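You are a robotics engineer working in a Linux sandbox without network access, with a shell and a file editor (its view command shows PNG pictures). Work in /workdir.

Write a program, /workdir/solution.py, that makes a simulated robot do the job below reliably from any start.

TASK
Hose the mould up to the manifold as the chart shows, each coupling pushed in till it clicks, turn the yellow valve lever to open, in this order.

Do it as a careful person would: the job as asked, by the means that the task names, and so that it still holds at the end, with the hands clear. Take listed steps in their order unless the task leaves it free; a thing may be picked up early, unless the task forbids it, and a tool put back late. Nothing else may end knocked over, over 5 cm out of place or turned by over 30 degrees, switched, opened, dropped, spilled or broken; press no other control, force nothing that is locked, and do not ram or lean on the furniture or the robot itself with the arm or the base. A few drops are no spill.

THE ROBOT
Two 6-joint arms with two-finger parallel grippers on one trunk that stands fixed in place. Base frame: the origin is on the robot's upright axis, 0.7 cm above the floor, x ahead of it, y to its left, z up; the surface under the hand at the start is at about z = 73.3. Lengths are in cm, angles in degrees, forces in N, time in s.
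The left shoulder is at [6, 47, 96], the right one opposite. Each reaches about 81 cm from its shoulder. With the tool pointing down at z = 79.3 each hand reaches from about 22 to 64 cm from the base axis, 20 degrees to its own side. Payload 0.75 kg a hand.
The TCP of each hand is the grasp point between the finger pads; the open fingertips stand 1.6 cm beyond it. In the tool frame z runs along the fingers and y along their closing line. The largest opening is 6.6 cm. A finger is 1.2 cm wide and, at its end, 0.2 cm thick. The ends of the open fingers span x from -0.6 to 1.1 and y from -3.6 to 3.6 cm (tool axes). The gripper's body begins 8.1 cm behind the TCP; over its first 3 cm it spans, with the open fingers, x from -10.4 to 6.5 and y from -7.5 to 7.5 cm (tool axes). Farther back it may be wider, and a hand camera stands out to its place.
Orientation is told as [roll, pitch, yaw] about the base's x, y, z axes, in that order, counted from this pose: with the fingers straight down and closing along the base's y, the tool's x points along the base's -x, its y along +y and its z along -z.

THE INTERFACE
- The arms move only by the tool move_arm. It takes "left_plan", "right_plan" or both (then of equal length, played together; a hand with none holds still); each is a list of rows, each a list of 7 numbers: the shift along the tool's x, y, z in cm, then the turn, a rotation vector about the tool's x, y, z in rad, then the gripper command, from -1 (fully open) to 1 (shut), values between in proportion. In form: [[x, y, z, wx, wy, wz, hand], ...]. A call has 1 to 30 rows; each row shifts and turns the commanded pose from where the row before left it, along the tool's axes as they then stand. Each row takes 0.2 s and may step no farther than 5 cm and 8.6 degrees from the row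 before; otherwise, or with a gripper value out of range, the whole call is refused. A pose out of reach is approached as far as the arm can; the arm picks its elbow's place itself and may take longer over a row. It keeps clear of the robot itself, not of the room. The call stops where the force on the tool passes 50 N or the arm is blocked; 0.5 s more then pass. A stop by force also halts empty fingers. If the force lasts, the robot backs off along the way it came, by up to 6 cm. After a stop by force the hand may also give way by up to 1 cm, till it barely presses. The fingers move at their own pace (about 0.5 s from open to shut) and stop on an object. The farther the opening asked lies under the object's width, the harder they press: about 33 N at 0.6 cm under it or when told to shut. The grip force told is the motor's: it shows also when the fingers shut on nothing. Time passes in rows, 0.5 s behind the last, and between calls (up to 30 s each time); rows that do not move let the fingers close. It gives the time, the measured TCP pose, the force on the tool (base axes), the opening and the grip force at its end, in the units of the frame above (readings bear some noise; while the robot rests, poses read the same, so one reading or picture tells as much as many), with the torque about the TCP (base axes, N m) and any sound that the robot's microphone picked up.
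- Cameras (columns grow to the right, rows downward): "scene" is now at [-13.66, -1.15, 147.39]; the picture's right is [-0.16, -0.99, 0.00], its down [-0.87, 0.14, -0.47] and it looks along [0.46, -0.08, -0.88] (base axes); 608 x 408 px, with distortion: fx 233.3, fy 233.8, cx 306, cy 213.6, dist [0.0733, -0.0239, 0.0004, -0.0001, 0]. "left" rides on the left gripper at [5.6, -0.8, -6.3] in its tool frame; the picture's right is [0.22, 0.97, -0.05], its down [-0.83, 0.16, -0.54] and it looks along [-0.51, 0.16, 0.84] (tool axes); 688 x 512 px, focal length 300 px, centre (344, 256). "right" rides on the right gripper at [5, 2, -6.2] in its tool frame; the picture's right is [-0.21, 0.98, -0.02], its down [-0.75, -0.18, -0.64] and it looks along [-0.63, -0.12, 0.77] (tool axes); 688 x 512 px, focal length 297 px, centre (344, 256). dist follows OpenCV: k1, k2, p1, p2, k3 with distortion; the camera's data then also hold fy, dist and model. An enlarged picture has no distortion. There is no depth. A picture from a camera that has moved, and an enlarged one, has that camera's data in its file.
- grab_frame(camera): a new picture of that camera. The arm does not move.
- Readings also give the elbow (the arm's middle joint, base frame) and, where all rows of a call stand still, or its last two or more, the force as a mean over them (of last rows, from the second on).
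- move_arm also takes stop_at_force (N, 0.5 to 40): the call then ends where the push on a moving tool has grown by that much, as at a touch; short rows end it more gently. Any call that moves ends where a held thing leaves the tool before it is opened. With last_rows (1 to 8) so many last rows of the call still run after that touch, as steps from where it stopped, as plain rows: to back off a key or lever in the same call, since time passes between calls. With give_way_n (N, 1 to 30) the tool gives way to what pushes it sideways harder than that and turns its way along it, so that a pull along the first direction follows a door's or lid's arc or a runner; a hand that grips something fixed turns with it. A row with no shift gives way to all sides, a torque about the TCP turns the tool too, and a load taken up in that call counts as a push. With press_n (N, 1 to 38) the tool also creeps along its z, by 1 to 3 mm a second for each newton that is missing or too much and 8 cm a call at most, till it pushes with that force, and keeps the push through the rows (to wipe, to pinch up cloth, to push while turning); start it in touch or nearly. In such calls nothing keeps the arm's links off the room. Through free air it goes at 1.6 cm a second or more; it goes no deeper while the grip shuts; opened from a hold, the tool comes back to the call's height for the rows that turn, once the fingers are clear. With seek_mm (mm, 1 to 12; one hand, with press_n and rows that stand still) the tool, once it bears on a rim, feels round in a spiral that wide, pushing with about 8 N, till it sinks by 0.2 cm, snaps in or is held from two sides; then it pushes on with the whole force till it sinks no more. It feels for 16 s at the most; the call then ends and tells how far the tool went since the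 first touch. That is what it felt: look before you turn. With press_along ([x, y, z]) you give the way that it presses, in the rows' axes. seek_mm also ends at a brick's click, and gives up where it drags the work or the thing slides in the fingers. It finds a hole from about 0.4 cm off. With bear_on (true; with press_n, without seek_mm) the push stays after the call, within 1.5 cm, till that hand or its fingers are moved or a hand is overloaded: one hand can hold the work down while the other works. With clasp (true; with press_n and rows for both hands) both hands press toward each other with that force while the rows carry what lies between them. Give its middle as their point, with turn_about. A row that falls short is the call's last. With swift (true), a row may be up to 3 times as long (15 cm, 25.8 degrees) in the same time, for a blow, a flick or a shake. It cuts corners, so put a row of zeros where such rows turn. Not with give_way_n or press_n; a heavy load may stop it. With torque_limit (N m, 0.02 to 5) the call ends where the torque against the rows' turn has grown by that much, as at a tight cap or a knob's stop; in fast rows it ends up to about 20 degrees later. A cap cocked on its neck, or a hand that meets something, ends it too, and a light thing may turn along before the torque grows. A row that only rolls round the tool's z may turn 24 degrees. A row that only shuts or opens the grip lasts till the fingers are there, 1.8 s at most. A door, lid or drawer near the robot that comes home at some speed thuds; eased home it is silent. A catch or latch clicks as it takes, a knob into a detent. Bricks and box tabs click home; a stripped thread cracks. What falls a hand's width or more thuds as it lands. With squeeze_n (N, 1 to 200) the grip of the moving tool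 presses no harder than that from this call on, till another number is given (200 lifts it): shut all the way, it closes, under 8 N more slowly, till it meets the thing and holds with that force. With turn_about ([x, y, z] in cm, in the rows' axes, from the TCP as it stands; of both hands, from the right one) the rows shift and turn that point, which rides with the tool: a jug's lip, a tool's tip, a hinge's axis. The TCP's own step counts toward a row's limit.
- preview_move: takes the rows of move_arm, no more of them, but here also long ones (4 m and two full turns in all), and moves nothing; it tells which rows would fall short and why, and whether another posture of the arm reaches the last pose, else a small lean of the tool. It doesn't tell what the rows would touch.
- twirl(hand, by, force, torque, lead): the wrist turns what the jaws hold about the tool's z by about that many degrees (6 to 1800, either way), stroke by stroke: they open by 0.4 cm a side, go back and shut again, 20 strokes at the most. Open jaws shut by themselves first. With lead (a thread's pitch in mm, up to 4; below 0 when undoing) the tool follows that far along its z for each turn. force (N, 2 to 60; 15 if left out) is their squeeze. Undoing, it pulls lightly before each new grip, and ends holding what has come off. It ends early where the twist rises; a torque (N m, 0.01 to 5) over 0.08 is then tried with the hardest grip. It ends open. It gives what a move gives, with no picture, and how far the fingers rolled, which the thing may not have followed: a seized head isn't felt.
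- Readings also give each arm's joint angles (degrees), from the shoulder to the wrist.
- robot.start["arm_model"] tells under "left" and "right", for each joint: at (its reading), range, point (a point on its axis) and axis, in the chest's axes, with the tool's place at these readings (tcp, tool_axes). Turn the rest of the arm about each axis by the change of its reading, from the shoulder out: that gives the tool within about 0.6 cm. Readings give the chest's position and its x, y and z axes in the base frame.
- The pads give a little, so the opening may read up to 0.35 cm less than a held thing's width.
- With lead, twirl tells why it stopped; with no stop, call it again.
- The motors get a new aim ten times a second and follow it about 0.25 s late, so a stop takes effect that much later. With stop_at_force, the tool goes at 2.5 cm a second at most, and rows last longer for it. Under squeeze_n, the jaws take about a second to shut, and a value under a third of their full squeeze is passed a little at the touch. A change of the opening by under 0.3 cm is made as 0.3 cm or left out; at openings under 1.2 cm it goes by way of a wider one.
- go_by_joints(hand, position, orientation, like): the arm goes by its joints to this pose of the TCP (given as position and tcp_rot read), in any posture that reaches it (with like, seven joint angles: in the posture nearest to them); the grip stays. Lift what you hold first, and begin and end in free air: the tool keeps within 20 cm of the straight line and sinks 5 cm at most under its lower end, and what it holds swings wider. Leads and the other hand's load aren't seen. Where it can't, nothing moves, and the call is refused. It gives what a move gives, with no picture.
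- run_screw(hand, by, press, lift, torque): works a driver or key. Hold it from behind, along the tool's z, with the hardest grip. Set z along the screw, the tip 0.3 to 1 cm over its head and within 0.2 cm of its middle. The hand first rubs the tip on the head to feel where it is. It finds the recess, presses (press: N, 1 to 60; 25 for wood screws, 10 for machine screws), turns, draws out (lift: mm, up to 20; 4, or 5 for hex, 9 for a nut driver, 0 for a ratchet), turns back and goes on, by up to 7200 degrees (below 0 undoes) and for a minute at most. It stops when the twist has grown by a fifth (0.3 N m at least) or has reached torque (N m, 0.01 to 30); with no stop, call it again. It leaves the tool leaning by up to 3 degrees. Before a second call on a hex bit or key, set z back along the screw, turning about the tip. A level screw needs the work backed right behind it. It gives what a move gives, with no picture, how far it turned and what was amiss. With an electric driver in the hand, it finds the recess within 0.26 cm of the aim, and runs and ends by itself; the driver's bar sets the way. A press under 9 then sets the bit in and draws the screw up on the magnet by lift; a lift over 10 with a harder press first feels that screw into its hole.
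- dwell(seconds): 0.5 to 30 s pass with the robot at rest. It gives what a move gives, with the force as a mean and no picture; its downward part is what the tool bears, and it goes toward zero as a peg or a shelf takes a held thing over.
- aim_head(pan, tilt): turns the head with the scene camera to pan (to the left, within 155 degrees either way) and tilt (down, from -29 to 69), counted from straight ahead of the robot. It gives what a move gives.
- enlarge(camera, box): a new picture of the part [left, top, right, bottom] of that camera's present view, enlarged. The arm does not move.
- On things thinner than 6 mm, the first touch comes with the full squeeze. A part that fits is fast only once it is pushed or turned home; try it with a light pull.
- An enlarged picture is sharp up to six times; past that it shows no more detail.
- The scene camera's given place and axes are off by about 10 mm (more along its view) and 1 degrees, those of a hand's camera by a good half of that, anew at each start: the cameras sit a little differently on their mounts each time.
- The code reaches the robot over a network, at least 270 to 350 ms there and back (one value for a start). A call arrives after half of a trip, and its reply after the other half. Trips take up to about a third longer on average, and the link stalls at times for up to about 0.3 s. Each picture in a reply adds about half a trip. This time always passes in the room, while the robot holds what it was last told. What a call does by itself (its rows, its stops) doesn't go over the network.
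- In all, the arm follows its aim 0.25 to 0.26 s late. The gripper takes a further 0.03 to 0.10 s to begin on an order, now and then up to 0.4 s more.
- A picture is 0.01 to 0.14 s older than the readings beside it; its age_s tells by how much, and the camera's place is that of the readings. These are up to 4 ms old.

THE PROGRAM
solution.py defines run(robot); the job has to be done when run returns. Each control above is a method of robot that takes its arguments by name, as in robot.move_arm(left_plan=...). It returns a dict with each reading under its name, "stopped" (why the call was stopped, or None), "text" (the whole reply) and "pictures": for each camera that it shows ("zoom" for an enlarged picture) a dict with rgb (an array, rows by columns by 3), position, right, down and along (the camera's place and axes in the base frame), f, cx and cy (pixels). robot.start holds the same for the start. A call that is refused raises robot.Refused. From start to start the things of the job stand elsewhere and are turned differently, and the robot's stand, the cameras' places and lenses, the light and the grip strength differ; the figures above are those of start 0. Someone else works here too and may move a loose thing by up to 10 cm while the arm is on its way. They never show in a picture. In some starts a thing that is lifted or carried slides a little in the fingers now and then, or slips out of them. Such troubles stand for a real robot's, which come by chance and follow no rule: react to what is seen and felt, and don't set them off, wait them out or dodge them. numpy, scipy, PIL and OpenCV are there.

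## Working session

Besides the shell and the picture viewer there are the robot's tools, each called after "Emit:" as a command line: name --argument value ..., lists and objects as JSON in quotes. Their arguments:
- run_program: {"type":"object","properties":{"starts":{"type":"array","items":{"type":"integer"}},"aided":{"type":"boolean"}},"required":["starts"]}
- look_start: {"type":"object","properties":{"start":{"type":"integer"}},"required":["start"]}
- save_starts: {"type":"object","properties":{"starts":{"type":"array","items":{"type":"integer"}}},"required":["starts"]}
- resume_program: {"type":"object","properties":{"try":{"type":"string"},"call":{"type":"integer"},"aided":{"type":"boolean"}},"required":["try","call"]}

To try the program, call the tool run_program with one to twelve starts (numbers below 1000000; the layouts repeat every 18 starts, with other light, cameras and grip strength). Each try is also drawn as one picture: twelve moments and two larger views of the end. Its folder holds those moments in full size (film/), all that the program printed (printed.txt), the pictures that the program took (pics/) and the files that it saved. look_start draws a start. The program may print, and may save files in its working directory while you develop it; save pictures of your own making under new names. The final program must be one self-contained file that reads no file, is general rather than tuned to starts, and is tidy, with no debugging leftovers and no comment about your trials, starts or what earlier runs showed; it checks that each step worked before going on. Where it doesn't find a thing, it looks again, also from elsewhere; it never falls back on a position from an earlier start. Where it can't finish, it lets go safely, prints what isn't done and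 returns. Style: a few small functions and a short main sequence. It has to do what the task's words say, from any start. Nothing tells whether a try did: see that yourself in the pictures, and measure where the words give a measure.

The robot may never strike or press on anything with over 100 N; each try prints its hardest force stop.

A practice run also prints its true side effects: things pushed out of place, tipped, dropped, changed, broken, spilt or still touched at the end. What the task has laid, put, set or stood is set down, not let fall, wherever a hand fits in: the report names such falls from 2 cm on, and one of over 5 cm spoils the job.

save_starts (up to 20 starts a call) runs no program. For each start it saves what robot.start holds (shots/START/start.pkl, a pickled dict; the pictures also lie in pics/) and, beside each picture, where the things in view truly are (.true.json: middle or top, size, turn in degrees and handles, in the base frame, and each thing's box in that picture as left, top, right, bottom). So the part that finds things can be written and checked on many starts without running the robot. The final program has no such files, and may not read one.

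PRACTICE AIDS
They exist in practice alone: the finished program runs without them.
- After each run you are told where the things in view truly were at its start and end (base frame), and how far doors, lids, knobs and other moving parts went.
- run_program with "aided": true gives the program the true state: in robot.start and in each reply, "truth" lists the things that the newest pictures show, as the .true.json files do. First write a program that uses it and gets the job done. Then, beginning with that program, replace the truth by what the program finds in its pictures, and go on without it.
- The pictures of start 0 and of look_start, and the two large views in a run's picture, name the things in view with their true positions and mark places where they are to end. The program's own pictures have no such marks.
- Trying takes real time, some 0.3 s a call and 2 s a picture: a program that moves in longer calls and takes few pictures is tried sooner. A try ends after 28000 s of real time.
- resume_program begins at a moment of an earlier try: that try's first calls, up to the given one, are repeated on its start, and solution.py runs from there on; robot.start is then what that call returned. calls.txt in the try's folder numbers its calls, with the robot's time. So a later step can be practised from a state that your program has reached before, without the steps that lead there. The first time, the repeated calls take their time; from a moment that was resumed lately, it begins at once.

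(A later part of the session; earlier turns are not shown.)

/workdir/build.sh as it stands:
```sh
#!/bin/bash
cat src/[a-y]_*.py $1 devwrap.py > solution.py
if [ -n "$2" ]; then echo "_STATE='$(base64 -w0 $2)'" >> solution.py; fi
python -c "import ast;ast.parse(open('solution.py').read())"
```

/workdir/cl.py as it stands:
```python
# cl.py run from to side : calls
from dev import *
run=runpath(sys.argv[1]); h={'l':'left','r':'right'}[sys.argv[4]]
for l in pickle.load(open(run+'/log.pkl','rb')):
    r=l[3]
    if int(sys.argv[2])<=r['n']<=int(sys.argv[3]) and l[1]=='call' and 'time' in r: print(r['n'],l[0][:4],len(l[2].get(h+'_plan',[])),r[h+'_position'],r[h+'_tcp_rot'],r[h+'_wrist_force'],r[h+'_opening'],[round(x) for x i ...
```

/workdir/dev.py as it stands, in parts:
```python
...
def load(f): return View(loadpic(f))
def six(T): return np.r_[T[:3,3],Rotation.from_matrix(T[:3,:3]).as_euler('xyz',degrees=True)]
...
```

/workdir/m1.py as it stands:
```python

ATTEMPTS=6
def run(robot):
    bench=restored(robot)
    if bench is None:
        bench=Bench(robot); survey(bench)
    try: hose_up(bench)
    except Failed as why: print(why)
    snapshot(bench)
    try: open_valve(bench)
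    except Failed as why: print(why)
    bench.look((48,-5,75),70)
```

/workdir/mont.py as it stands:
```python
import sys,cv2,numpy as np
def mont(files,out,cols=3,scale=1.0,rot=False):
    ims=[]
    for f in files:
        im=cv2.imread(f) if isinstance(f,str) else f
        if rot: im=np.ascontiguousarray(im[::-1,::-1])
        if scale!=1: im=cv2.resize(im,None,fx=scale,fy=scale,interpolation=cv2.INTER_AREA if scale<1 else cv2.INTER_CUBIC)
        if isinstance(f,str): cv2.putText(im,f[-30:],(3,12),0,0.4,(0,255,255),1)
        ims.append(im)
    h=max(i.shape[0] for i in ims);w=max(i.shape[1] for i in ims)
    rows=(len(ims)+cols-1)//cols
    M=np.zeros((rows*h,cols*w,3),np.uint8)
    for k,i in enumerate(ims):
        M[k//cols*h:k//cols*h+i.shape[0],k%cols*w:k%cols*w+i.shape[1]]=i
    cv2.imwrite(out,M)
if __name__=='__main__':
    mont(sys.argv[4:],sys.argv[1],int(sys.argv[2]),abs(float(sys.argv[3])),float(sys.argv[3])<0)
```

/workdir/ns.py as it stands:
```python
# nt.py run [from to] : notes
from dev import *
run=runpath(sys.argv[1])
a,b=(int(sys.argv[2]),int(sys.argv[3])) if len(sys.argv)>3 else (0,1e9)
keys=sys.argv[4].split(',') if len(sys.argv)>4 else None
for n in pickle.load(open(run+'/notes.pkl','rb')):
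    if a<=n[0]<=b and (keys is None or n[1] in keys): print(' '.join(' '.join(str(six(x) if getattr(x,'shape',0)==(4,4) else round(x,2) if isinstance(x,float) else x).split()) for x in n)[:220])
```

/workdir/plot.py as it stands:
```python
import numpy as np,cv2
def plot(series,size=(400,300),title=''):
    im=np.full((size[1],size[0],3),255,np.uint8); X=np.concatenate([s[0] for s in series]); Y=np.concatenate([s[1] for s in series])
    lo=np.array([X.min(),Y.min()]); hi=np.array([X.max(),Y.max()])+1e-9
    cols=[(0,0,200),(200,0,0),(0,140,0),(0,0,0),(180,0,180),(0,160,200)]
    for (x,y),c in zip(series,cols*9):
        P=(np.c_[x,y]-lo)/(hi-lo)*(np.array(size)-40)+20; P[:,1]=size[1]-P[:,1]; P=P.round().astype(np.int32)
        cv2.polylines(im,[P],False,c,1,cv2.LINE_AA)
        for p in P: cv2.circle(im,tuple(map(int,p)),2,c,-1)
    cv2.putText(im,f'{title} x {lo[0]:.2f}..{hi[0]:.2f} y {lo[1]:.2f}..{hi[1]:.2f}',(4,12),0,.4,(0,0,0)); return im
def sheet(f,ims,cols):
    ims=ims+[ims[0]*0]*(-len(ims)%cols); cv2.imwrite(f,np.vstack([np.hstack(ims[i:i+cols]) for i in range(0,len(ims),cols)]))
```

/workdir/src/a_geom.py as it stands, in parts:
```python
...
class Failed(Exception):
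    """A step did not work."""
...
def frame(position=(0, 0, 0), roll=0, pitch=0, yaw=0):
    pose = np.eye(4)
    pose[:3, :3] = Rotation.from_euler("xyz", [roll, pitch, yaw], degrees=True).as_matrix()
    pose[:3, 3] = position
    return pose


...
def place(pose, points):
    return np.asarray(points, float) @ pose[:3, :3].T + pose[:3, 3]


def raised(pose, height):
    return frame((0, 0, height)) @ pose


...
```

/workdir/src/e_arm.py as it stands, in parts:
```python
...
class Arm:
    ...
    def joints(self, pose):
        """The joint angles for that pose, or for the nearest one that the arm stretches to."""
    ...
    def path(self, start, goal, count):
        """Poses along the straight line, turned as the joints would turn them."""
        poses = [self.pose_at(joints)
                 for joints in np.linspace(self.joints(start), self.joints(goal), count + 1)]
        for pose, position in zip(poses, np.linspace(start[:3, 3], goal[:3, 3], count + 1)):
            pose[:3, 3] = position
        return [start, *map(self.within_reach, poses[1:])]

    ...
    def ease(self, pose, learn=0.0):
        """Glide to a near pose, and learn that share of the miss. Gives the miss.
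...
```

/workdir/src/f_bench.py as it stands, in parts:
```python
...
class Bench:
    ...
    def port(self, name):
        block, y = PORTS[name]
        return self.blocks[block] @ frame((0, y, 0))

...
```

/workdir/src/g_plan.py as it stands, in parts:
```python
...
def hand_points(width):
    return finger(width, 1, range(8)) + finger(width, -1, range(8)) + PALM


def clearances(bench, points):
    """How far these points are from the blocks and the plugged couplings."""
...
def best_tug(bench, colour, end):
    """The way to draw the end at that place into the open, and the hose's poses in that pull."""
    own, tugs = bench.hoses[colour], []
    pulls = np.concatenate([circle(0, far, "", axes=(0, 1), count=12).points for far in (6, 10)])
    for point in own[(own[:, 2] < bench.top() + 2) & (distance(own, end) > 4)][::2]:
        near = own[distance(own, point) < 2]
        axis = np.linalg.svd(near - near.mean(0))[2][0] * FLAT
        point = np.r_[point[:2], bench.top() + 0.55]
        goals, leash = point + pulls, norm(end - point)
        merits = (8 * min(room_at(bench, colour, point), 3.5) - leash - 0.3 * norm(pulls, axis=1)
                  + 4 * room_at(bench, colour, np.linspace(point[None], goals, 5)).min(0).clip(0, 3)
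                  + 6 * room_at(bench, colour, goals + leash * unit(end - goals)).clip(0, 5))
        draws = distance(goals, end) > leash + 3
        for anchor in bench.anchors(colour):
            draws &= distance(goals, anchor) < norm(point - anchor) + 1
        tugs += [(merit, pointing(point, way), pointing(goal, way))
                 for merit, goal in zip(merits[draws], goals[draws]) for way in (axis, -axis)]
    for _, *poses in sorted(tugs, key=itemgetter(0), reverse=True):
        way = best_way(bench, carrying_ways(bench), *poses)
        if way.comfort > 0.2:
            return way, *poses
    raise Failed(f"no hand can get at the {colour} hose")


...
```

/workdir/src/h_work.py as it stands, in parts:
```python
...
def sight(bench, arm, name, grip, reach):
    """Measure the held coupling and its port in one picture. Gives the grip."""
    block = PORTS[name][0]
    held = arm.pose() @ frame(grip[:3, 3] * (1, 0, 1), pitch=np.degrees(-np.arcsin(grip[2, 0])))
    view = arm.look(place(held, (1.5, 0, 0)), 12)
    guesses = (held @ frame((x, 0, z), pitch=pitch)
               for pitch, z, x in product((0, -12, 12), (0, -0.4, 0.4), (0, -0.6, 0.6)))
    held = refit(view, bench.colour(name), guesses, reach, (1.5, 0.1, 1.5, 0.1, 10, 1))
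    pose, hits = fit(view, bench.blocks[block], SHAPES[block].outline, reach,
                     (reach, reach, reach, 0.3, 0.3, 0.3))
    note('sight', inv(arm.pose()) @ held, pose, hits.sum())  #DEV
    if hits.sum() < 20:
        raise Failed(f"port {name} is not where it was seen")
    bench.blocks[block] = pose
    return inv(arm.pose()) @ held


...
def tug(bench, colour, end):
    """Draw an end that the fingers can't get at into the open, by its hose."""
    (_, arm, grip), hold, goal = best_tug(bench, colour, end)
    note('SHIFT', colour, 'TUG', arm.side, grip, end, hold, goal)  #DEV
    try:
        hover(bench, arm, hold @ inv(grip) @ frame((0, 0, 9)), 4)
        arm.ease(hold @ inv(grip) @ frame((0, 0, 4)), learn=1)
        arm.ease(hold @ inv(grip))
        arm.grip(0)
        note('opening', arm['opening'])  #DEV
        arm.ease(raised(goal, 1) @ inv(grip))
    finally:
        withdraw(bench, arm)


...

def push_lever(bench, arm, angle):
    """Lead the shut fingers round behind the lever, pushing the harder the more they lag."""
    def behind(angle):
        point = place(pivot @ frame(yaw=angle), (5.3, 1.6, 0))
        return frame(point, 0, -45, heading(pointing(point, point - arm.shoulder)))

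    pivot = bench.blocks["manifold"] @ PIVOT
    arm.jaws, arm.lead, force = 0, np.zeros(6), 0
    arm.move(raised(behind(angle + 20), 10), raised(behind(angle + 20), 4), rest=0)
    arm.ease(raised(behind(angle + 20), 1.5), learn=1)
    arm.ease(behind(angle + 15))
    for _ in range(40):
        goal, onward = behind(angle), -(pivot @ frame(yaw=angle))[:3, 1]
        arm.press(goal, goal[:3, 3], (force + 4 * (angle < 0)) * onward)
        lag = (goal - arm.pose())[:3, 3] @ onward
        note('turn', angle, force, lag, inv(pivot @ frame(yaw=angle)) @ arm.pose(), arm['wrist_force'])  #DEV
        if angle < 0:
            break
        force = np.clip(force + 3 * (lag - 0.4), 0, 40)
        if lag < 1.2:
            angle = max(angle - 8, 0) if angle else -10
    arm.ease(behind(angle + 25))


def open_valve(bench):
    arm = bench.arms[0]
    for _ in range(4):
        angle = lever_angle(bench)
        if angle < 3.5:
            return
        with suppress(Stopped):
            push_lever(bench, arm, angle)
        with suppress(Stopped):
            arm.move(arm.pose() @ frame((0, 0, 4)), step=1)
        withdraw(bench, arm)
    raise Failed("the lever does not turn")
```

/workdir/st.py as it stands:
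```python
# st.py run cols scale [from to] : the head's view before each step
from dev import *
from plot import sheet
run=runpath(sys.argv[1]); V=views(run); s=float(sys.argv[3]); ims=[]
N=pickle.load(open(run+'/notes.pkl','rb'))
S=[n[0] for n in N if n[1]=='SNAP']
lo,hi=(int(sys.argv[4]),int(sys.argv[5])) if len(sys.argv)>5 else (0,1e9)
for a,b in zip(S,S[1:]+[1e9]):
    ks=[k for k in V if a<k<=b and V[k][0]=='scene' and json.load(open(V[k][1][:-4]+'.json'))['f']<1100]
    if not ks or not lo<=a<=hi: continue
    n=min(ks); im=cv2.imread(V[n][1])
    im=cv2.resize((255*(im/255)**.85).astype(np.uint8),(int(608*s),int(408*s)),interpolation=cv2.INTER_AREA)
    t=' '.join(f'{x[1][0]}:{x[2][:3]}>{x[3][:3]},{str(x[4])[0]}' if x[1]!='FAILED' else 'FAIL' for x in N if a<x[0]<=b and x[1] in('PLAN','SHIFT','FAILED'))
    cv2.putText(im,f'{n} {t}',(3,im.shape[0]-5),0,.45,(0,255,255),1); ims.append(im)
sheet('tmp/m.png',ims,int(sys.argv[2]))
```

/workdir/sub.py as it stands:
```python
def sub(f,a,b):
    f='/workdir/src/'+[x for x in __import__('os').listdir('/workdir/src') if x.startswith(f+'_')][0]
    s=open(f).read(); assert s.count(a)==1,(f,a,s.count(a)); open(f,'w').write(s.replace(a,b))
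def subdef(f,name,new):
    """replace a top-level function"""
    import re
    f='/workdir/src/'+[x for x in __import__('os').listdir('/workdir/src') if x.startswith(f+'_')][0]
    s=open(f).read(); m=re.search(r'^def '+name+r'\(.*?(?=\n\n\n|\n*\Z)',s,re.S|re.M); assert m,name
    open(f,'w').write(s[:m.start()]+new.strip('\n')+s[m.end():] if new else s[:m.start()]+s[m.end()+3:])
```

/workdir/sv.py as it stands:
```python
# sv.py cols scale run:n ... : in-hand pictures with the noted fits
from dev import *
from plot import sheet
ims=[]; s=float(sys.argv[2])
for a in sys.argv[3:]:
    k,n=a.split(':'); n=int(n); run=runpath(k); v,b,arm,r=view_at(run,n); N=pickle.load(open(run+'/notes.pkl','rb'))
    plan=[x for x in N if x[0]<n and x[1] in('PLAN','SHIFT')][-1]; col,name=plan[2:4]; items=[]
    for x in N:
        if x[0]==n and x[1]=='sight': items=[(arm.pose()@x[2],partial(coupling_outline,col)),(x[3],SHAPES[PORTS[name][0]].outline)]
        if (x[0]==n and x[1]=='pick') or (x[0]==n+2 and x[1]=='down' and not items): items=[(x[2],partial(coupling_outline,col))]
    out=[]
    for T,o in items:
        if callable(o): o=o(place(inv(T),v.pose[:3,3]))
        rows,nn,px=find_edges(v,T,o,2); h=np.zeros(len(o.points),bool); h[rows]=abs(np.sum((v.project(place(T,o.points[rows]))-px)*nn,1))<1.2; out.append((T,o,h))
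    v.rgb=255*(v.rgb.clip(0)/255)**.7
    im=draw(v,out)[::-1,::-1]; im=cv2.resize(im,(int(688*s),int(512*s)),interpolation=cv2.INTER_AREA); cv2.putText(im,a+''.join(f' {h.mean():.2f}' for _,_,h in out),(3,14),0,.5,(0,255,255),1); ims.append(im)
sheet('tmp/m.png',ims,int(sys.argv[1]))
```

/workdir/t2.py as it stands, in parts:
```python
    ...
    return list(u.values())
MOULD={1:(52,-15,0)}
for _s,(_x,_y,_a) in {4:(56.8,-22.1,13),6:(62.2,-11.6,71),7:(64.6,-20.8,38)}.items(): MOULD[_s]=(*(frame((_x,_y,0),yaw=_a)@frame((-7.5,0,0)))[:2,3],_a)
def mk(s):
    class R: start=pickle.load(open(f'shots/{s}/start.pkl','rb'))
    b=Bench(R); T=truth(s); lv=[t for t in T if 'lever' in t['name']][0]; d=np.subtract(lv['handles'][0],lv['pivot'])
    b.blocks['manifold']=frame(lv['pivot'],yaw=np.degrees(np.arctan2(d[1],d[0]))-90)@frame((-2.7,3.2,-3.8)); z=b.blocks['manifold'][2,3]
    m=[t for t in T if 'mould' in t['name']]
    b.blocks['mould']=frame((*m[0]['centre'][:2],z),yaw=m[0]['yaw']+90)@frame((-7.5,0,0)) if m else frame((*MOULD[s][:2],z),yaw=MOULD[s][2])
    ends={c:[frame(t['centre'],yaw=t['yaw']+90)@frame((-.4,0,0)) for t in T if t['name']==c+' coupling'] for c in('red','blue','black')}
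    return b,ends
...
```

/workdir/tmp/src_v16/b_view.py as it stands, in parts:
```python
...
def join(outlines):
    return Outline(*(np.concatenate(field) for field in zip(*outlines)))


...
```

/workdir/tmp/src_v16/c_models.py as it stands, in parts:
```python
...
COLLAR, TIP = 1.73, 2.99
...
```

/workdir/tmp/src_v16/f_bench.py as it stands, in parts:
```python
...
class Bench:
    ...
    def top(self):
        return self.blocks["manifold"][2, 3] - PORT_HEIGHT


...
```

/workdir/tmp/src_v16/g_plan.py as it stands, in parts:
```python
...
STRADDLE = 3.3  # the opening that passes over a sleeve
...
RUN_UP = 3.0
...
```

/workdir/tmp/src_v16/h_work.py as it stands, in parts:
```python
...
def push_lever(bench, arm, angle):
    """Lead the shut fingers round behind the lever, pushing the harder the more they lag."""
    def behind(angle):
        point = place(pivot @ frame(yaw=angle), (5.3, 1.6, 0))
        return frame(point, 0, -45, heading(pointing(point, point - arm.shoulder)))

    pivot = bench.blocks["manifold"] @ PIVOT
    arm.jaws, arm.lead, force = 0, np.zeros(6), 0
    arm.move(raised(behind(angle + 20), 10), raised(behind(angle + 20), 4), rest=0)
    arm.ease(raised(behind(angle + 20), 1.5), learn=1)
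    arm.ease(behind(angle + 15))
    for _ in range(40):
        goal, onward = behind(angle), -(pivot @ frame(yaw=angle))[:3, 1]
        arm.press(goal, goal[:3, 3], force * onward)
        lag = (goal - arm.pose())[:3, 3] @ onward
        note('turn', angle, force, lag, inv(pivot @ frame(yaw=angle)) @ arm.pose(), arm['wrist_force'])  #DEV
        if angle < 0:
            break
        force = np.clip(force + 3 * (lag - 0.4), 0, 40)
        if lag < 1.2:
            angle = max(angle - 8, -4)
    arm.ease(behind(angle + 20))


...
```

View /workdir/tmp/m.png

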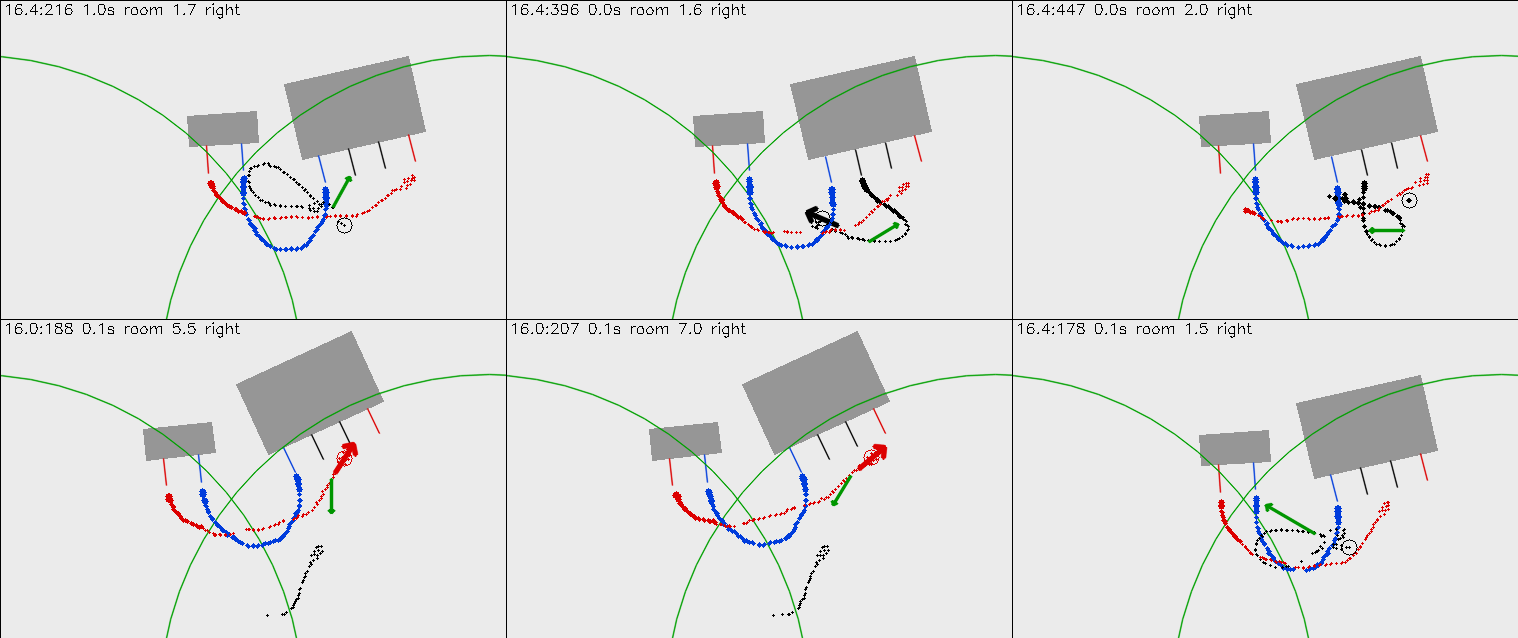

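```bash
cd /workdir && ./build.sh m1.py
```

```text
(no output)
```

Emit:
run_program --starts '[4,1,5,12]' --aided true

```text
start 4: the program ran to its end; ended at 523 s after 296 calls; force stops 1, the hardest at 50 N; side effects: none; picture: runs/021_start4/film.png
truly, at the start (base frame, cm): black hose middle [31.3, 11.1, 74.6]; black coupling middle [42.6, 17.0, 74.9], turned -88.0 degrees; black coupling middle [40.1, 2.1, 74.9], turned -110.0 degrees; red hose middle [30.7, -18.4, 74.5]; red coupling middle [41.3, -5.2, 74.9], turned -73.0 degrees; red coupling middle [42.2, -25.7, 74.9], turned -67.0 degrees; blue hose middle [27.8, -25.3, 74.8]; blue coupling middle [40.3, -20.1, 74.9], turned -98.0 degrees; blue coupling middle [36.0, -35.5, 74.9], turned -108.0 degrees; yellow valve lever middle [52.6, 3.2, 84.0], turned to 0.0 degrees (shut 0.0, open 90.0)
truly, at the end (base frame, cm): black hose middle [39.2, -26.8, 77.9]; black coupling middle [48.9, -26.8, 79.6], turned -79.0 degrees; black coupling middle [47.6, -21.5, 79.6], turned -75.0 degrees; red hose middle [42.1, -14.5, 79.7]; red coupling middle [48.1, 4.7, 79.6], turned -83.0 degrees; red coupling middle [50.2, -32.2, 79.6], turned -79.0 degrees; blue hose middle [37.2, -9.2, 77.7]; blue coupling middle [48.6, -1.6, 79.6], turned -85.0 degrees; blue coupling middle [46.3, -15.9, 79.6], turned -77.0 degrees; yellow valve lever middle [57.4, -0.9, 84.0], turned to 90.0 degrees (shut 0.0, open 90.0); red tape gun middle [35.1, 76.1, 76.9], turned 9.0 degrees
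truly, parts that move: yellow valve lever turns from 0 (shut) to 90 (open) degrees: 0 at the start, 0 to 90 on the way, 90 at the end

start 1: the program ran to its end; ended at 667 s after 364 calls; force stops 1, the hardest at 50 N; side effects: none; picture: runs/021_start1/film.png
truly, at the start (base frame, cm): black hose middle [37.1, 20.5, 73.8]; black coupling middle [48.1, 25.4, 74.1], turned -90.0 degrees; black coupling middle [46.9, 16.0, 74.1], turned -83.0 degrees; red hose middle [32.4, -0.3, 73.7]; red coupling middle [44.9, 10.5, 74.1], turned -98.0 degrees; red coupling middle [39.9, -17.9, 74.1], turned -126.0 degrees; blue hose middle [35.3, -17.3, 74.0]; blue coupling middle [43.9, -24.3, 74.1], turned -171.0 degrees; blue coupling middle [33.7, -30.7, 74.1], turned -161.0 degrees; yellow valve lever middle [55.3, 10.6, 83.2], turned to 0.0 degrees (shut 0.0, open 90.0)
truly, at the end (base frame, cm): black hose middle [42.4, -14.9, 77.2]; black coupling middle [52.0, -17.4, 78.8], turned -91.0 degrees; black coupling middle [51.9, -11.9, 78.8], turned -88.0 degrees; red hose middle [43.4, -5.6, 78.4]; red coupling middle [50.9, 12.3, 78.8], turned -86.0 degrees; red coupling middle [52.1, -23.0, 78.9], turned -90.0 degrees; blue hose middle [40.9, -0.5, 76.7]; blue coupling middle [51.1, 6.0, 78.8], turned -88.0 degrees; blue coupling middle [51.9, -6.2, 78.8], turned -88.0 degrees; yellow valve lever middle [60.0, 6.3, 83.2], turned to 90.0 degrees (shut 0.0, open 90.0)
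truly, parts that move: yellow valve lever turns from 0 (shut) to 90 (open) degrees: 0 at the start, 0 to 90 on the way, 90 at the end
Port 1: port 1 is not where it was seen.

start 5: the program ran to its end; ended at 670 s after 355 calls; force stops 4, the hardest at 54 N; side effects: none; picture: runs/021_start5/film.png
truly, at the start (base frame, cm): black hose middle [31.5, 29.1, 74.6]; black coupling middle [43.7, 31.3, 74.9], turned -109.0 degrees; black coupling middle [37.5, 17.9, 74.9], turned -125.0 degrees; red hose middle [26.6, -11.0, 74.5]; red coupling middle [34.6, 4.0, 74.9], turned -68.0 degrees; red coupling middle [40.1, -19.9, 74.9], turned -80.0 degrees; blue hose middle [33.5, -27.1, 75.0]; blue coupling middle [44.0, -26.3, 75.0], turned -125.0 degrees; blue coupling middle [43.2, -34.4, 74.9], turned -97.0 degrees; yellow valve lever middle [46.5, 6.8, 84.0], turned to 0.0 degrees (shut 0.0, open 90.0); steel mould middle [62.3, -11.4, 79.3], turned -55.0 degrees
truly, at the end (base frame, cm): black hose middle [47.7, -22.3, 77.7]; black coupling middle [56.7, -18.8, 79.6], turned -56.0 degrees; black coupling middle [53.5, -14.2, 79.6], turned -54.0 degrees; red hose middle [45.1, -9.7, 79.5]; red coupling middle [42.1, 8.6, 79.6], turned -87.0 degrees; red coupling middle [59.9, -23.3, 79.6], turned -56.0 degrees; blue hose middle [37.3, -8.3, 77.8]; blue coupling middle [50.3, -9.6, 79.6], turned 125.0 degrees; blue coupling middle [42.2, 2.2, 79.6], turned -87.0 degrees; yellow valve lever middle [51.0, 2.4, 84.0], turned to 90.0 degrees (shut 0.0, open 90.0); red tape gun middle [33.8, 80.7, 76.9], turned 5.0 degrees
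truly, parts that move: yellow valve lever turns from 0 (shut) to 90 (open) degrees: 0 at the start, 0 to 90 on the way, 90 at the end
Port 3: the right arm was stopped.
Port 1: the right arm was stopped.
Port 4: the right arm was stopped.

start 12: the program ran to its end; ended at 531 s after 300 calls; force stops 0; side effects: none; picture: runs/021_start12/film.png
truly, at the start (base frame, cm): black hose middle [41.9, 17.7, 75.4]; black coupling middle [50.4, 20.3, 75.8], turned -105.0 degrees; black coupling middle [53.4, 17.6, 75.8], turned -71.0 degrees; red hose middle [27.3, -9.8, 75.4]; red coupling middle [39.1, 3.1, 75.8], turned -81.0 degrees; red coupling middle [37.6, -22.5, 75.8], turned -97.0 degrees; blue hose middle [31.5, -22.9, 75.7]; blue coupling middle [41.5, -15.9, 75.8], turned -88.0 degrees; blue coupling middle [42.7, -26.4, 75.8], turned -72.0 degrees; yellow valve lever middle [54.0, 3.2, 84.8], turned to 0.0 degrees (shut 0.0, open 90.0); steel mould middle [56.9, -23.5, 80.2], turned -115.0 degrees
truly, at the end (base frame, cm): black hose middle [39.9, -16.5, 78.9]; black coupling middle [47.8, -22.4, 80.5], turned -116.0 degrees; black coupling middle [49.9, -17.3, 80.4], turned -113.0 degrees; red hose middle [38.5, -8.9, 79.2]; red coupling middle [50.0, 5.6, 80.5], turned -95.0 degrees; red coupling middle [45.4, -27.5, 80.5], turned -115.0 degrees; blue hose middle [41.9, -5.0, 78.9]; blue coupling middle [52.4, -12.2, 80.4], turned -117.0 degrees; blue coupling middle [49.2, -0.8, 80.5], turned -95.0 degrees; yellow valve lever middle [57.9, -1.7, 84.8], turned to 90.0 degrees (shut 0.0, open 90.0)
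truly, parts that move: yellow valve lever turns from 0 (shut) to 90 (open) degrees: 0 at the start, 0 to 90 on the way, 90 at the end
```

```bash
cd /workdir && cat > su.py <<'E'
# su.py run... : the steps of each run; details only where something stands out
from dev import *
np.set_printoptions(precision=1)
for k in sys.argv[1:]:
  for run in sorted(glob.glob(f'/workdir/runs/{int(k.split(".")[0]):03d}_'+('start'+k.split('.')[1] if '.' in k else '*'))):
    N=pickle.load(open(run+'/notes.pkl','rb')); S=[i for i,n in enumerate(N) if n[1]=='SNAP']; out=[]
    for a,b in zip(S,S[1:]+[len(N)]):
        G={}
        for n in N[a:b]: G.setdefault(n[1],[]).append(n[2:])
        if 'SHIFT' in G: x=G['SHIFT'][0]; s=('TUG' if x[1]=='TUG' else 'shift')+f' {x[0]} {x[2][0]}'; g=x[3]
        elif 'PLAN' in G: x=G['PLAN'][0]; s=f'{x[1][:3]} {x[2][0]}{x[3]:.1f}'; g=x[4]
        elif 'lever' in G: s='lever '+str([round(x[1]) for x in G['lever']]); g=None
        elif 'FAILED' in G or 'push' in G: s='?'; g=None
        else: continue
        s=f'@{N[a][0]} {s}'+(f' t{six(g)[4]:.0f}' if g is not None else '')
        if len(G.get('down',[]))>2: s+=f" dn{len(G['down'])} {G['down'][-1][1][:3]}"
        if 'opening' in G and not 1.6<G['opening'][0][0]<1.72: s+=f" op{G['opening'][0][0]}"
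        if 'sight' in G and min(x[2] for x in G['sight'])<32: s+=f" h{min(x[2] for x in G['sight'])}"
        if len(G.get('run',[]))>5: R=[x for x in G['run'] if x[0]>0]; s+=f" runs{len(G['run'])}/{len(R)}"
        if 'push' in G: s+=f" F{G['push'][-1][0]}"
        if 'LOST' in G: s+=' LOST'+G['LOST'][0][0]
        if 'STOP' in G: s+=' STOP'*len(G['STOP'])
        if 'FAILED' in G: s+=' FAIL '+G['FAILED'][0][0][-24:]
        out.append(' '.join(s.split()))
    print(run[14:],' | '.join(out))
E
python su.py 21; rm -f tmp/m.png; python st.py 21.5 4 0.75
```

```text
021_start1 @48 shift black l t28 | @67 2 r0.8 t16 F24 | @99 TUG black r t22 op0.59 | @111 3 r0.8 t22 F24 | @143 RET l0.8 t16 F20 | @180 shift blue r t22 | @200 FLO l0.2 t4 F28 STOP STOP | @233 1 r0.6 t16 h13 FAIL is not where it was seen | @258 1 r0.6 t16 h23 F24 STOP | @291 TUG red r t22 op0.62 | @303 4 r1.0 t16 F24 | @340 lever [90, -1] STOP
021_start12 @48 shift black l t28 | @67 2 r1.0 t16 F12 | @96 shift black l t28 | @115 3 r1.0 t16 F16 | @145 RET l0.7 t16 F16 | @180 FLO r0.5 t22 F12 | @212 1 r0.8 t16 F16 | @244 4 r1.0 t16 F16 | @276 lever [87, 0]
021_start4 @46 2 r0.3 t28 F28 | @83 3 r0.9 t16 F24 | @115 RET r0.4 t16 F16 | @145 FLO r0.6 t16 F20 | @176 TUG blue r t10 op0.63 | @191 1 r1.0 t16 F20 | @222 TUG red r t22 op0.59 | @237 4 r0.8 t10 F28 | @272 lever [88, 1] STOP
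021_start5 @44 shift black l t22 | @65 2 r0.9 t16 F24 | @99 TUG black r t22 op0.5 | @111 TUG black r t22 op0.5 STOP FAIL he right arm was stopped | @123 3 r0.8 t16 F28 | @156 RET l0.9 t16 F24 | @188 FLO r0.7 t16 h22 F28 STOP STOP STOP | @221 TUG blue r t22 op0.58 STOP FAIL he right arm was stopped | @233 1 r0.8 t16 F20 | @264 TUG red r t22 op0.65 STOP FAIL he right arm was stopped | @279 TUG red l t28 op0.61 | @294 4 r0.7 t22 F28 | @332 lever [88, 0] STOP
```

View /workdir/tmp/m.png

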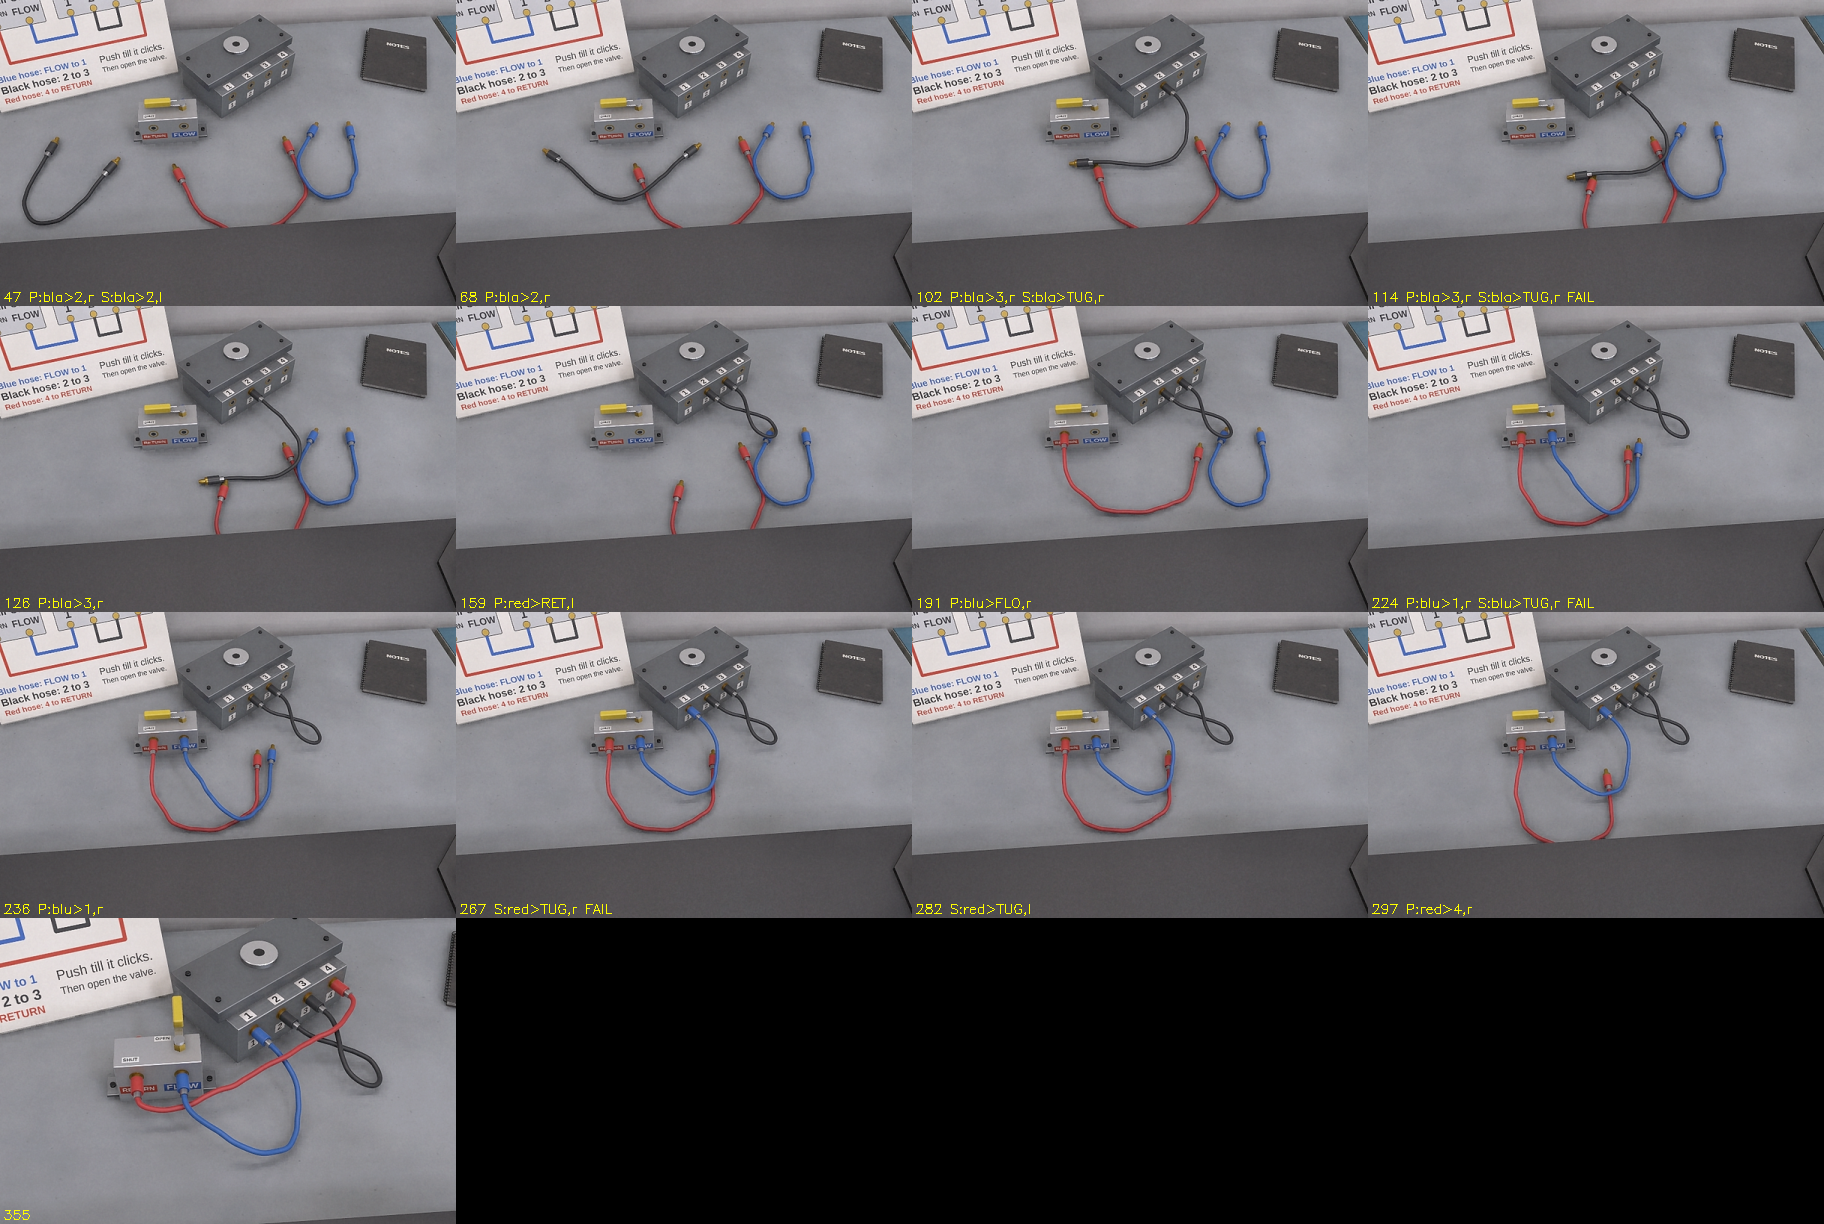

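```bash
cd /workdir && for r in 21.5 21.1; do python ns.py $r 0 400 STOP | cut -c1-125; done; python cl.py 21.5 116 120 r; python cl.py 21.5 272 275 r;  python ns.py 21.1 233 258 sight,run,refit | tail -6; rm -f tmp/m.png; python sv.py 3 .8 $(python ns.py 21.1 233 258 sight | tail -2 | awk '{print "21.1:"$1}') $(python ns.py 21.5 188 220 sight | tail -1 | awk '{print "21.5:"$1}')
```

```text
120 STOP ['stopped in row 6 (right hand): the force on the tool passed its limit at 50 N (the readings are from after the sto
215 STOP ['stopped in row 5 (right hand): the arm was blocked; the commanded pose is now the measured one']
216 STOP ['stopped in row 18 (right hand): the arm was blocked; the commanded pose is now the measured one']
217 STOP ['stopped in row 18 (right hand): the arm was blocked; the commanded pose is now the measured one']
230 STOP ['stopped in row 7 (right hand): the force on the tool passed its limit at 50 N (the readings are from after the sto
276 STOP ['stopped in row 4 (right hand): the force on the tool passed its limit at 54 N (the readings are from after the sto
349 STOP ['stopped in row 5 (left hand): the force on the tool passed its limit at 50 N (the readings are from after the stop
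228 STOP ['stopped in row 4 (left hand): the arm was blocked (hand on something outside); the commanded pose is now the measu
229 STOP ['stopped in row 19 (left hand): the arm was blocked; the commanded pose is now the measured one']
287 STOP ['stopped in row 4 (right hand): the arm was blocked; the commanded pose is now the measured one']
358 STOP ['stopped in row 4 (left hand): the force on the tool passed its limit at 50 N (the readings are from after the stop
116 move 21 [33.61, -13.1, 83.97] [1.4, -20.6, 89.8] [1.4, 0.6, 5.1] 4.0 [44, 20, 0, 110, 25, 39, -65] 
117 move 10 [33.42, -11.68, 78.99] [2.1, -20.2, 89.4] [-5.6, -7.0, 3.7] 4.0 [45, 28, 0, 109, 29, 33, -68] 
118 move 8 [33.88, -9.64, 75.93] [1.5, -21.1, 89.7] [-10.0, -14.0, 10.7] 4.03 [47, 34, 0, 105, 32, 30, -70] 
119 move 1 [33.67, -9.46, 75.93] [1.6, -21.1, 90.0] [-9.2, -11.5, 12.0] 0.5 [47, 34, 0, 105, 32, 30, -70] 
120 move 18 [33.75, -9.46, 75.99] [4.5, -20.4, 89.5] [2.8, 1.2, 5.9] 0.5 [46, 36, 0, 102, 32, 34, -69] stopped in row 6 (right hand): the force on the tool passed 
272 move 24 [26.24, -8.94, 84.12] [1.9, -21.8, 116.7] [1.1, 1.1, 4.4] 4.03 [53, 22, 0, 108, 29, 46, -84] 
273 move 10 [25.2, -7.67, 79.13] [2.8, -21.5, 116.3] [-5.2, -8.3, 4.5] 4.03 [55, 29, 0, 107, 32, 40, -86] 
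274 move 8 [25.07, -5.87, 76.11] [1.3, -21.9, 116.3] [-6.9, -13.4, 10.5] 4.1 [57, 34, 0, 105, 35, 36, -88] 
275 move 1 [24.83, -5.74, 76.1] [1.5, -22.2, 116.5] [-6.7, -13.2, 11.0] 0.65 [57, 34, 0, 105, 35, 36, -88] 
243 refit 0.94
248 refit 0.56
248 sight [-0.5 -0.03 -1.01 -0.15 15.73 -0.55] [ 53.5 -14.67 79.11 0.2 0.12 0.58] 56
250 run -1 [-1.4 -0.58 -1.11 16.93 0.72 0.15] [-10.7, -8.2, 2.0]
251 refit 0.6
251 sight [-0.5 -0.03 -1.01 -0.13 15.61 -0.49] [ 53.49 -14.71 79.11 0.19 0.13 0.57] 13
```

View /workdir/tmp/m.png

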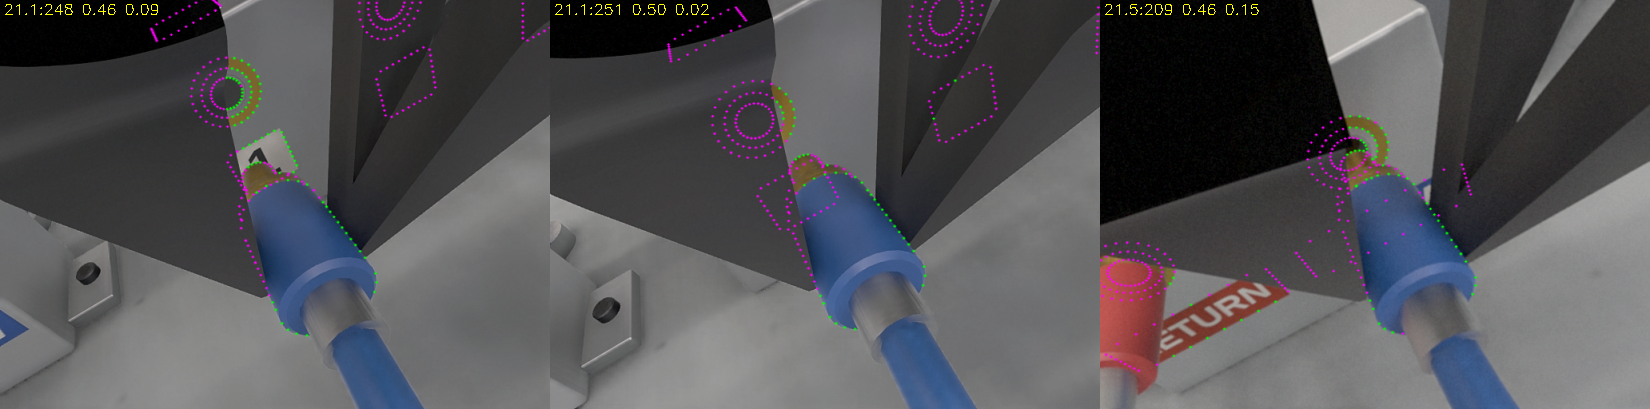

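```bash
cd /workdir && cat > /tmp/ed.py <<'E'
import sys; sys.path.insert(0,'/workdir')
from sub import *
sub('h','''    if hits.sum() < 20:
        raise Failed(f"port {name} is not where it was seen")
    bench.blocks[block] = pose
''','''    if hits.sum() >= 20:
        bench.blocks[block] = pose
    elif reach > 0.5 and hits.sum() < 10:
        raise Failed(f"port {name} is not where it was seen")
''')
sub('g','bench.top() + 0.55]','bench.top() + 0.7]')
sub('h','''        arm.ease(raised(goal, 1) @ inv(grip))''','''        for pose in raised(hold, 1.5), raised(goal, 1.2):
            arm.ease(pose @ inv(grip))''')
sub('h','(force + 4 * (angle < 0)) * onward','force * onward')
sub('h','if angle else -10','if angle else -beyond')
sub('h','def push_lever(bench, arm, angle):','def push_lever(bench, arm, angle, beyond):')
sub('h','''    for _ in range(4):
        angle = lever_angle''','''    for beyond in range(10, 31, 4):
        angle = lever_angle''')
sub('h','push_lever(bench, arm, angle)\n','push_lever(bench, arm, angle, beyond)\n')
E
python /tmp/ed.py; sed -i 's/MOULD={1:(52,-15,0)}/MOULD={1:(53.4,-14.7,.6)}/' t2.py; python - <<'E'
from t2 import *
for s in(8,17):
    b,E=mk(s); print(s,six(b.blocks['mould']),six(b.blocks['manifold']))
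    for n,pl in(('2',''),('3','2'),('1','23'),('4','123')):
        b.plugged=set(pl)|({'RETURN','FLOW'} if len(pl)>1 else set())
        for a in b.arms:
            R=[]
            for t,r in product(range(-20,41,6),range(-60,61,6)):
                g=frame((-.4,0,-.85),pitch=t); T=[b.port(n)@frame((-k,0,0),r)@inv(g) for k in(COLLAR,TIP+RUN_UP)]
                sp=min(map(a.spare,T)); cl=min(clearances(b,place(x,hand_points(STRADDLE))).min() for x in T)
                R.append((round(min(sp/25,2.5*(cl-.2)),2),t,r,round(sp),round(cl,2),np.degrees(a.joints(T[0])).round()))
            R.sort(key=itemgetter(0),reverse=True); print(' ',n,a.side,*R[0],'|',*[x for x in R if -2<=x[1]<=28 and abs(x[2])<=36][0])
E
```

```text
8 [ 55.5   -6.86  78.8    0.     0.   -55.  ] [49.96 11.58 78.8   0.    0.    6.34]
  2 left 0.08 40 30 2 0.27 [-51.  76.  34.  40.  31. -12.] | -0.04 -2 0 -1 0.32 [-45.  79.  17.   0.  86.  10.]
  2 right 0.4 16 42 10 0.71 [ 47.  66.  53. -50.  32. 145.] | 0.31 16 36 8 0.77 [ 47.  68.  46. -37.  40. 131.]
  3 left 0.17 40 6 4 1.02 [-50.  74.  34.   2.  32.   6.] | -0.04 -2 0 -1 0.32 [-50.  79.  17.   0.  86.   5.]
  3 right 0.76 16 36 19 0.77 [ 48.  58.  68. -48.  32. 145.] | 0.76 16 36 19 0.77 [ 48.  58.  68. -48.  32. 145.]
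  1 left -0.04 -2 0 -1 0.32 [-41.  79.  17.   0.  86.  14.] | -0.04 -2 0 -1 0.32 [-41.  79.  17.   0.  86.  14.]
  1 right -0.04 -2 0 -1 0.32 [39. 79. 17.  2. 84. 94.] | -0.04 -2 0 -1 0.32 [39. 79. 17.  2. 84. 94.]
  4 left 0.2 40 0 5 1.02 [-54.  74.  35.  -2.  31.   2.] | -0.04 -2 0 -1 0.32 [-54.  79.  17.   0.  86.   1.]
  4 right 0.98 10 24 25 0.66 [ 46.  51.  76. -26.  35. 123.] | 0.98 10 24 25 0.66 [ 46.  51.  76. -26.  35. 123.]
17 [ 54.68  -9.58  79.9    0.     0.   -28.  ] [47.67  7.88 79.9   0.    0.   -6.34]
  2 left -0.04 -2 0 -1 0.32 [-47.  78.  17.  -1.  87. -19.] | -0.04 -2 0 -1 0.32 [-47.  78.  17.  -1.  87. -19.]
  2 right 0.76 34 30 19 1.03 [ 48.  60.  64. -55.  33. 127.] | 0.75 28 30 19 1.06 [ 46.  58.  64. -43.  29. 115.]
  3 left -0.04 -2 0 -1 0.32 [-51.  78.  17.  -1.  87. -23.] | -0.04 -2 0 -1 0.32 [-51.  78.  17.  -1.  87. -23.]
  3 right 1.02 22 18 25 1.09 [ 43.  53.  69. -26.  37.  93.] | 1.02 22 18 25 1.09 [ 43.  53.  69. -26.  37.  93.]
  1 left -0.04 -2 0 -1 0.32 [-43.  78.  17.  -1.  87. -15.] | -0.04 -2 0 -1 0.32 [-43.  78.  17.  -1.  87. -15.]
  1 right -0.04 -2 0 -1 0.32 [41. 78. 17.  2. 86. 69.] | -0.04 -2 0 -1 0.32 [41. 78. 17.  2. 86. 69.]
  4 left -0.04 -2 0 -1 0.32 [-55.  78.  17.  -1.  87. -27.] | -0.04 -2 0 -1 0.32 [-55.  78.  17.  -1.  87. -27.]
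  4 right 1.19 34 12 30 1.03 [ 46.  48.  82. -50.  40. 115.] | 1.17 10 12 30 0.67 [37. 48. 75. -6. 42. 70.]
```

```bash
cd /workdir && grep -c beyond src/h_work.py && python - <<'E'
from t2 import *
S=pickle.load(open('shots/8/start.pkl','rb')); m=S['arm_model']['right']; print(m['range'],m['at'])
for s in(8,17,7):
    b,E=mk(s); n='1'
    for a in b.arms:
        print(s,a.side,a.links,a.shoulder,'dist',norm(place(b.port(n),(-1.7,0,0))-a.shoulder).round(1))
        for t,r in((16,0),(28,0),(40,0),(55,0)) if a.side=='left' else((16,24),(10,42),(16,42),(10,54),(22,54),(10,66)):
            g=frame((-.4,0,-.85),pitch=t); T=[b.port(n)@frame((-k,0,0),r)@inv(g) for k in(COLLAR,TIP+RUN_UP)]
            for pl in((),('2',)):
                b.plugged=set(pl); print('  ' if not pl else '',*(() if pl else(t,r)),round(min(clearances(b,place(x,hand_points(STRADDLE))).min() for x in T),2),end='')
            print('',[round(float(norm(x[:3,3]+a.links[2]*x[:3,2]-a.shoulder)),1) for x in T],*[np.degrees(a.joints(x)).round() for x in T])
    if s==17: break
E
```

```text
4
[[-175.0, 175.0], [-104.0, 70.0], [0.0, 0.0], [2.0, 178.0], [-175.0, 175.0], [-105.0, 126.0], [-175.0, 175.0]] [60.28, 13.07, 0.0, 73.4, 0.04, 94.49, 59.99]
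8 left [30.58 29.99 19.97] [ 5.98 47.01 96.  ] dist 75.1
   16 0 0.0 0.0 [68.0, 63.9] [-40.  79.  17.  -5.  68.  17.] [-39.  79.  17.  -5.  69.  18.]
   28 0 0.02 0.02 [64.0, 59.9] [-39.  80.  17.  -9.  56.  20.] [-37.  80.  17. -10.  56.  21.]
   40 0 0.0 0.0 [60.5, 56.4] [-38.  83.  17. -16.  43.  26.] [-36.  70.  43. -23.  31.  35.]
   55 0 0.0 0.0 [57.1, 53.1] [-36.  76.  39. -53.  19.  62.] [-35.  67.  57. -82.  16.  94.]
8 right [30.59 30.   19.98] [  5.98 -46.99  96.  ] dist 74.3
   16 24 0.79 0.76 [64.8, 65.7] [ 45.  81.  17. -22.  63. 110.] [ 49.  81.  17. -24.  65. 114.]
   10 42 0.01 -0.52 [59.0, 59.8] [ 44.  79.  26. -27.  38. 119.] [ 48.  83.  18. -28.  43. 122.]
   16 42 0.33 -0.73 [59.7, 60.7] [ 46.  82.  20. -34.  44. 125.] [ 50.  84.  17. -36.  48. 128.]
   10 54 0.0 -0.13 [56.4, 57.2] [ 45.  74.  43. -60.  21. 155.] [ 49.  76.  38. -58.  25. 154.]
   22 54 0.0 -0.2 [58.2, 59.3] [ 49.  80.  33. -64.  37. 158.] [ 53.  84.  24. -60.  42. 155.]
   10 66 0.0 -0.83 [54.7, 55.6] [  45.   74.   51. -116.   21. -148.] [  49.   76.   47. -106.   24. -156.]
17 left [30.58 30.   19.97] [ 6.   46.97 96.01] dist 72.2
   16 0 0.0 0.0 [65.3, 61.2] [-45.  78.  17.   5.  70. -18.] [-46.  78.  17.   5.  70. -19.]
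   28 0 0.0 0.0 [61.3, 57.3] [-46.  79.  17.  10.  57. -21.] [-47.  69.  38.  12.  47. -25.]
   40 0 0.0 0.0 [57.8, 53.8] [-47.  73.  35.  21.  36. -32.] [-48.  63.  55.  29.  27. -42.]
   55 0 0.0 0.0 [54.4, 50.5] [-48.  68.  52.  69.  18. -80.] [ -50.   61.   67.   94.   18. -107.]
17 right [30.59 30.   19.97] [  6.   -47.03  96.01] dist 70.4
   16 24 0.04 0.04 [59.1, 57.9] [ 44.  75.  26. -10.  52.  80.] [ 48.  71.  34. -13.  49.  86.]
   10 42 0.0 -0.52 [54.5, 53.1] [40. 65. 52. 14. 21. 61.] [44. 62. 58.  7. 17. 70.]
   16 42 0.0 -0.73 [54.1, 52.8] [42. 65. 54. -8. 17. 83.] [ 47.  62.  59. -20.  16.  98.]
   10 54 0.0 -0.13 [52.0, 50.5] [ 39.  64.  62.  88.   9. -12.] [ 43.  61.  67. 119.   6. -40.]
   22 54 0.0 -0.2 [51.4, 50.3] [  44.   64.   64. -122.    8. -159.] [  48.   62.   68. -119.   12. -159.]
   10 66 0.0 -0.83 [50.5, 48.9] [ 38.  66.  67. 146.  22. -68.] [ 42.  63.  72. 159.  23. -79.]
```

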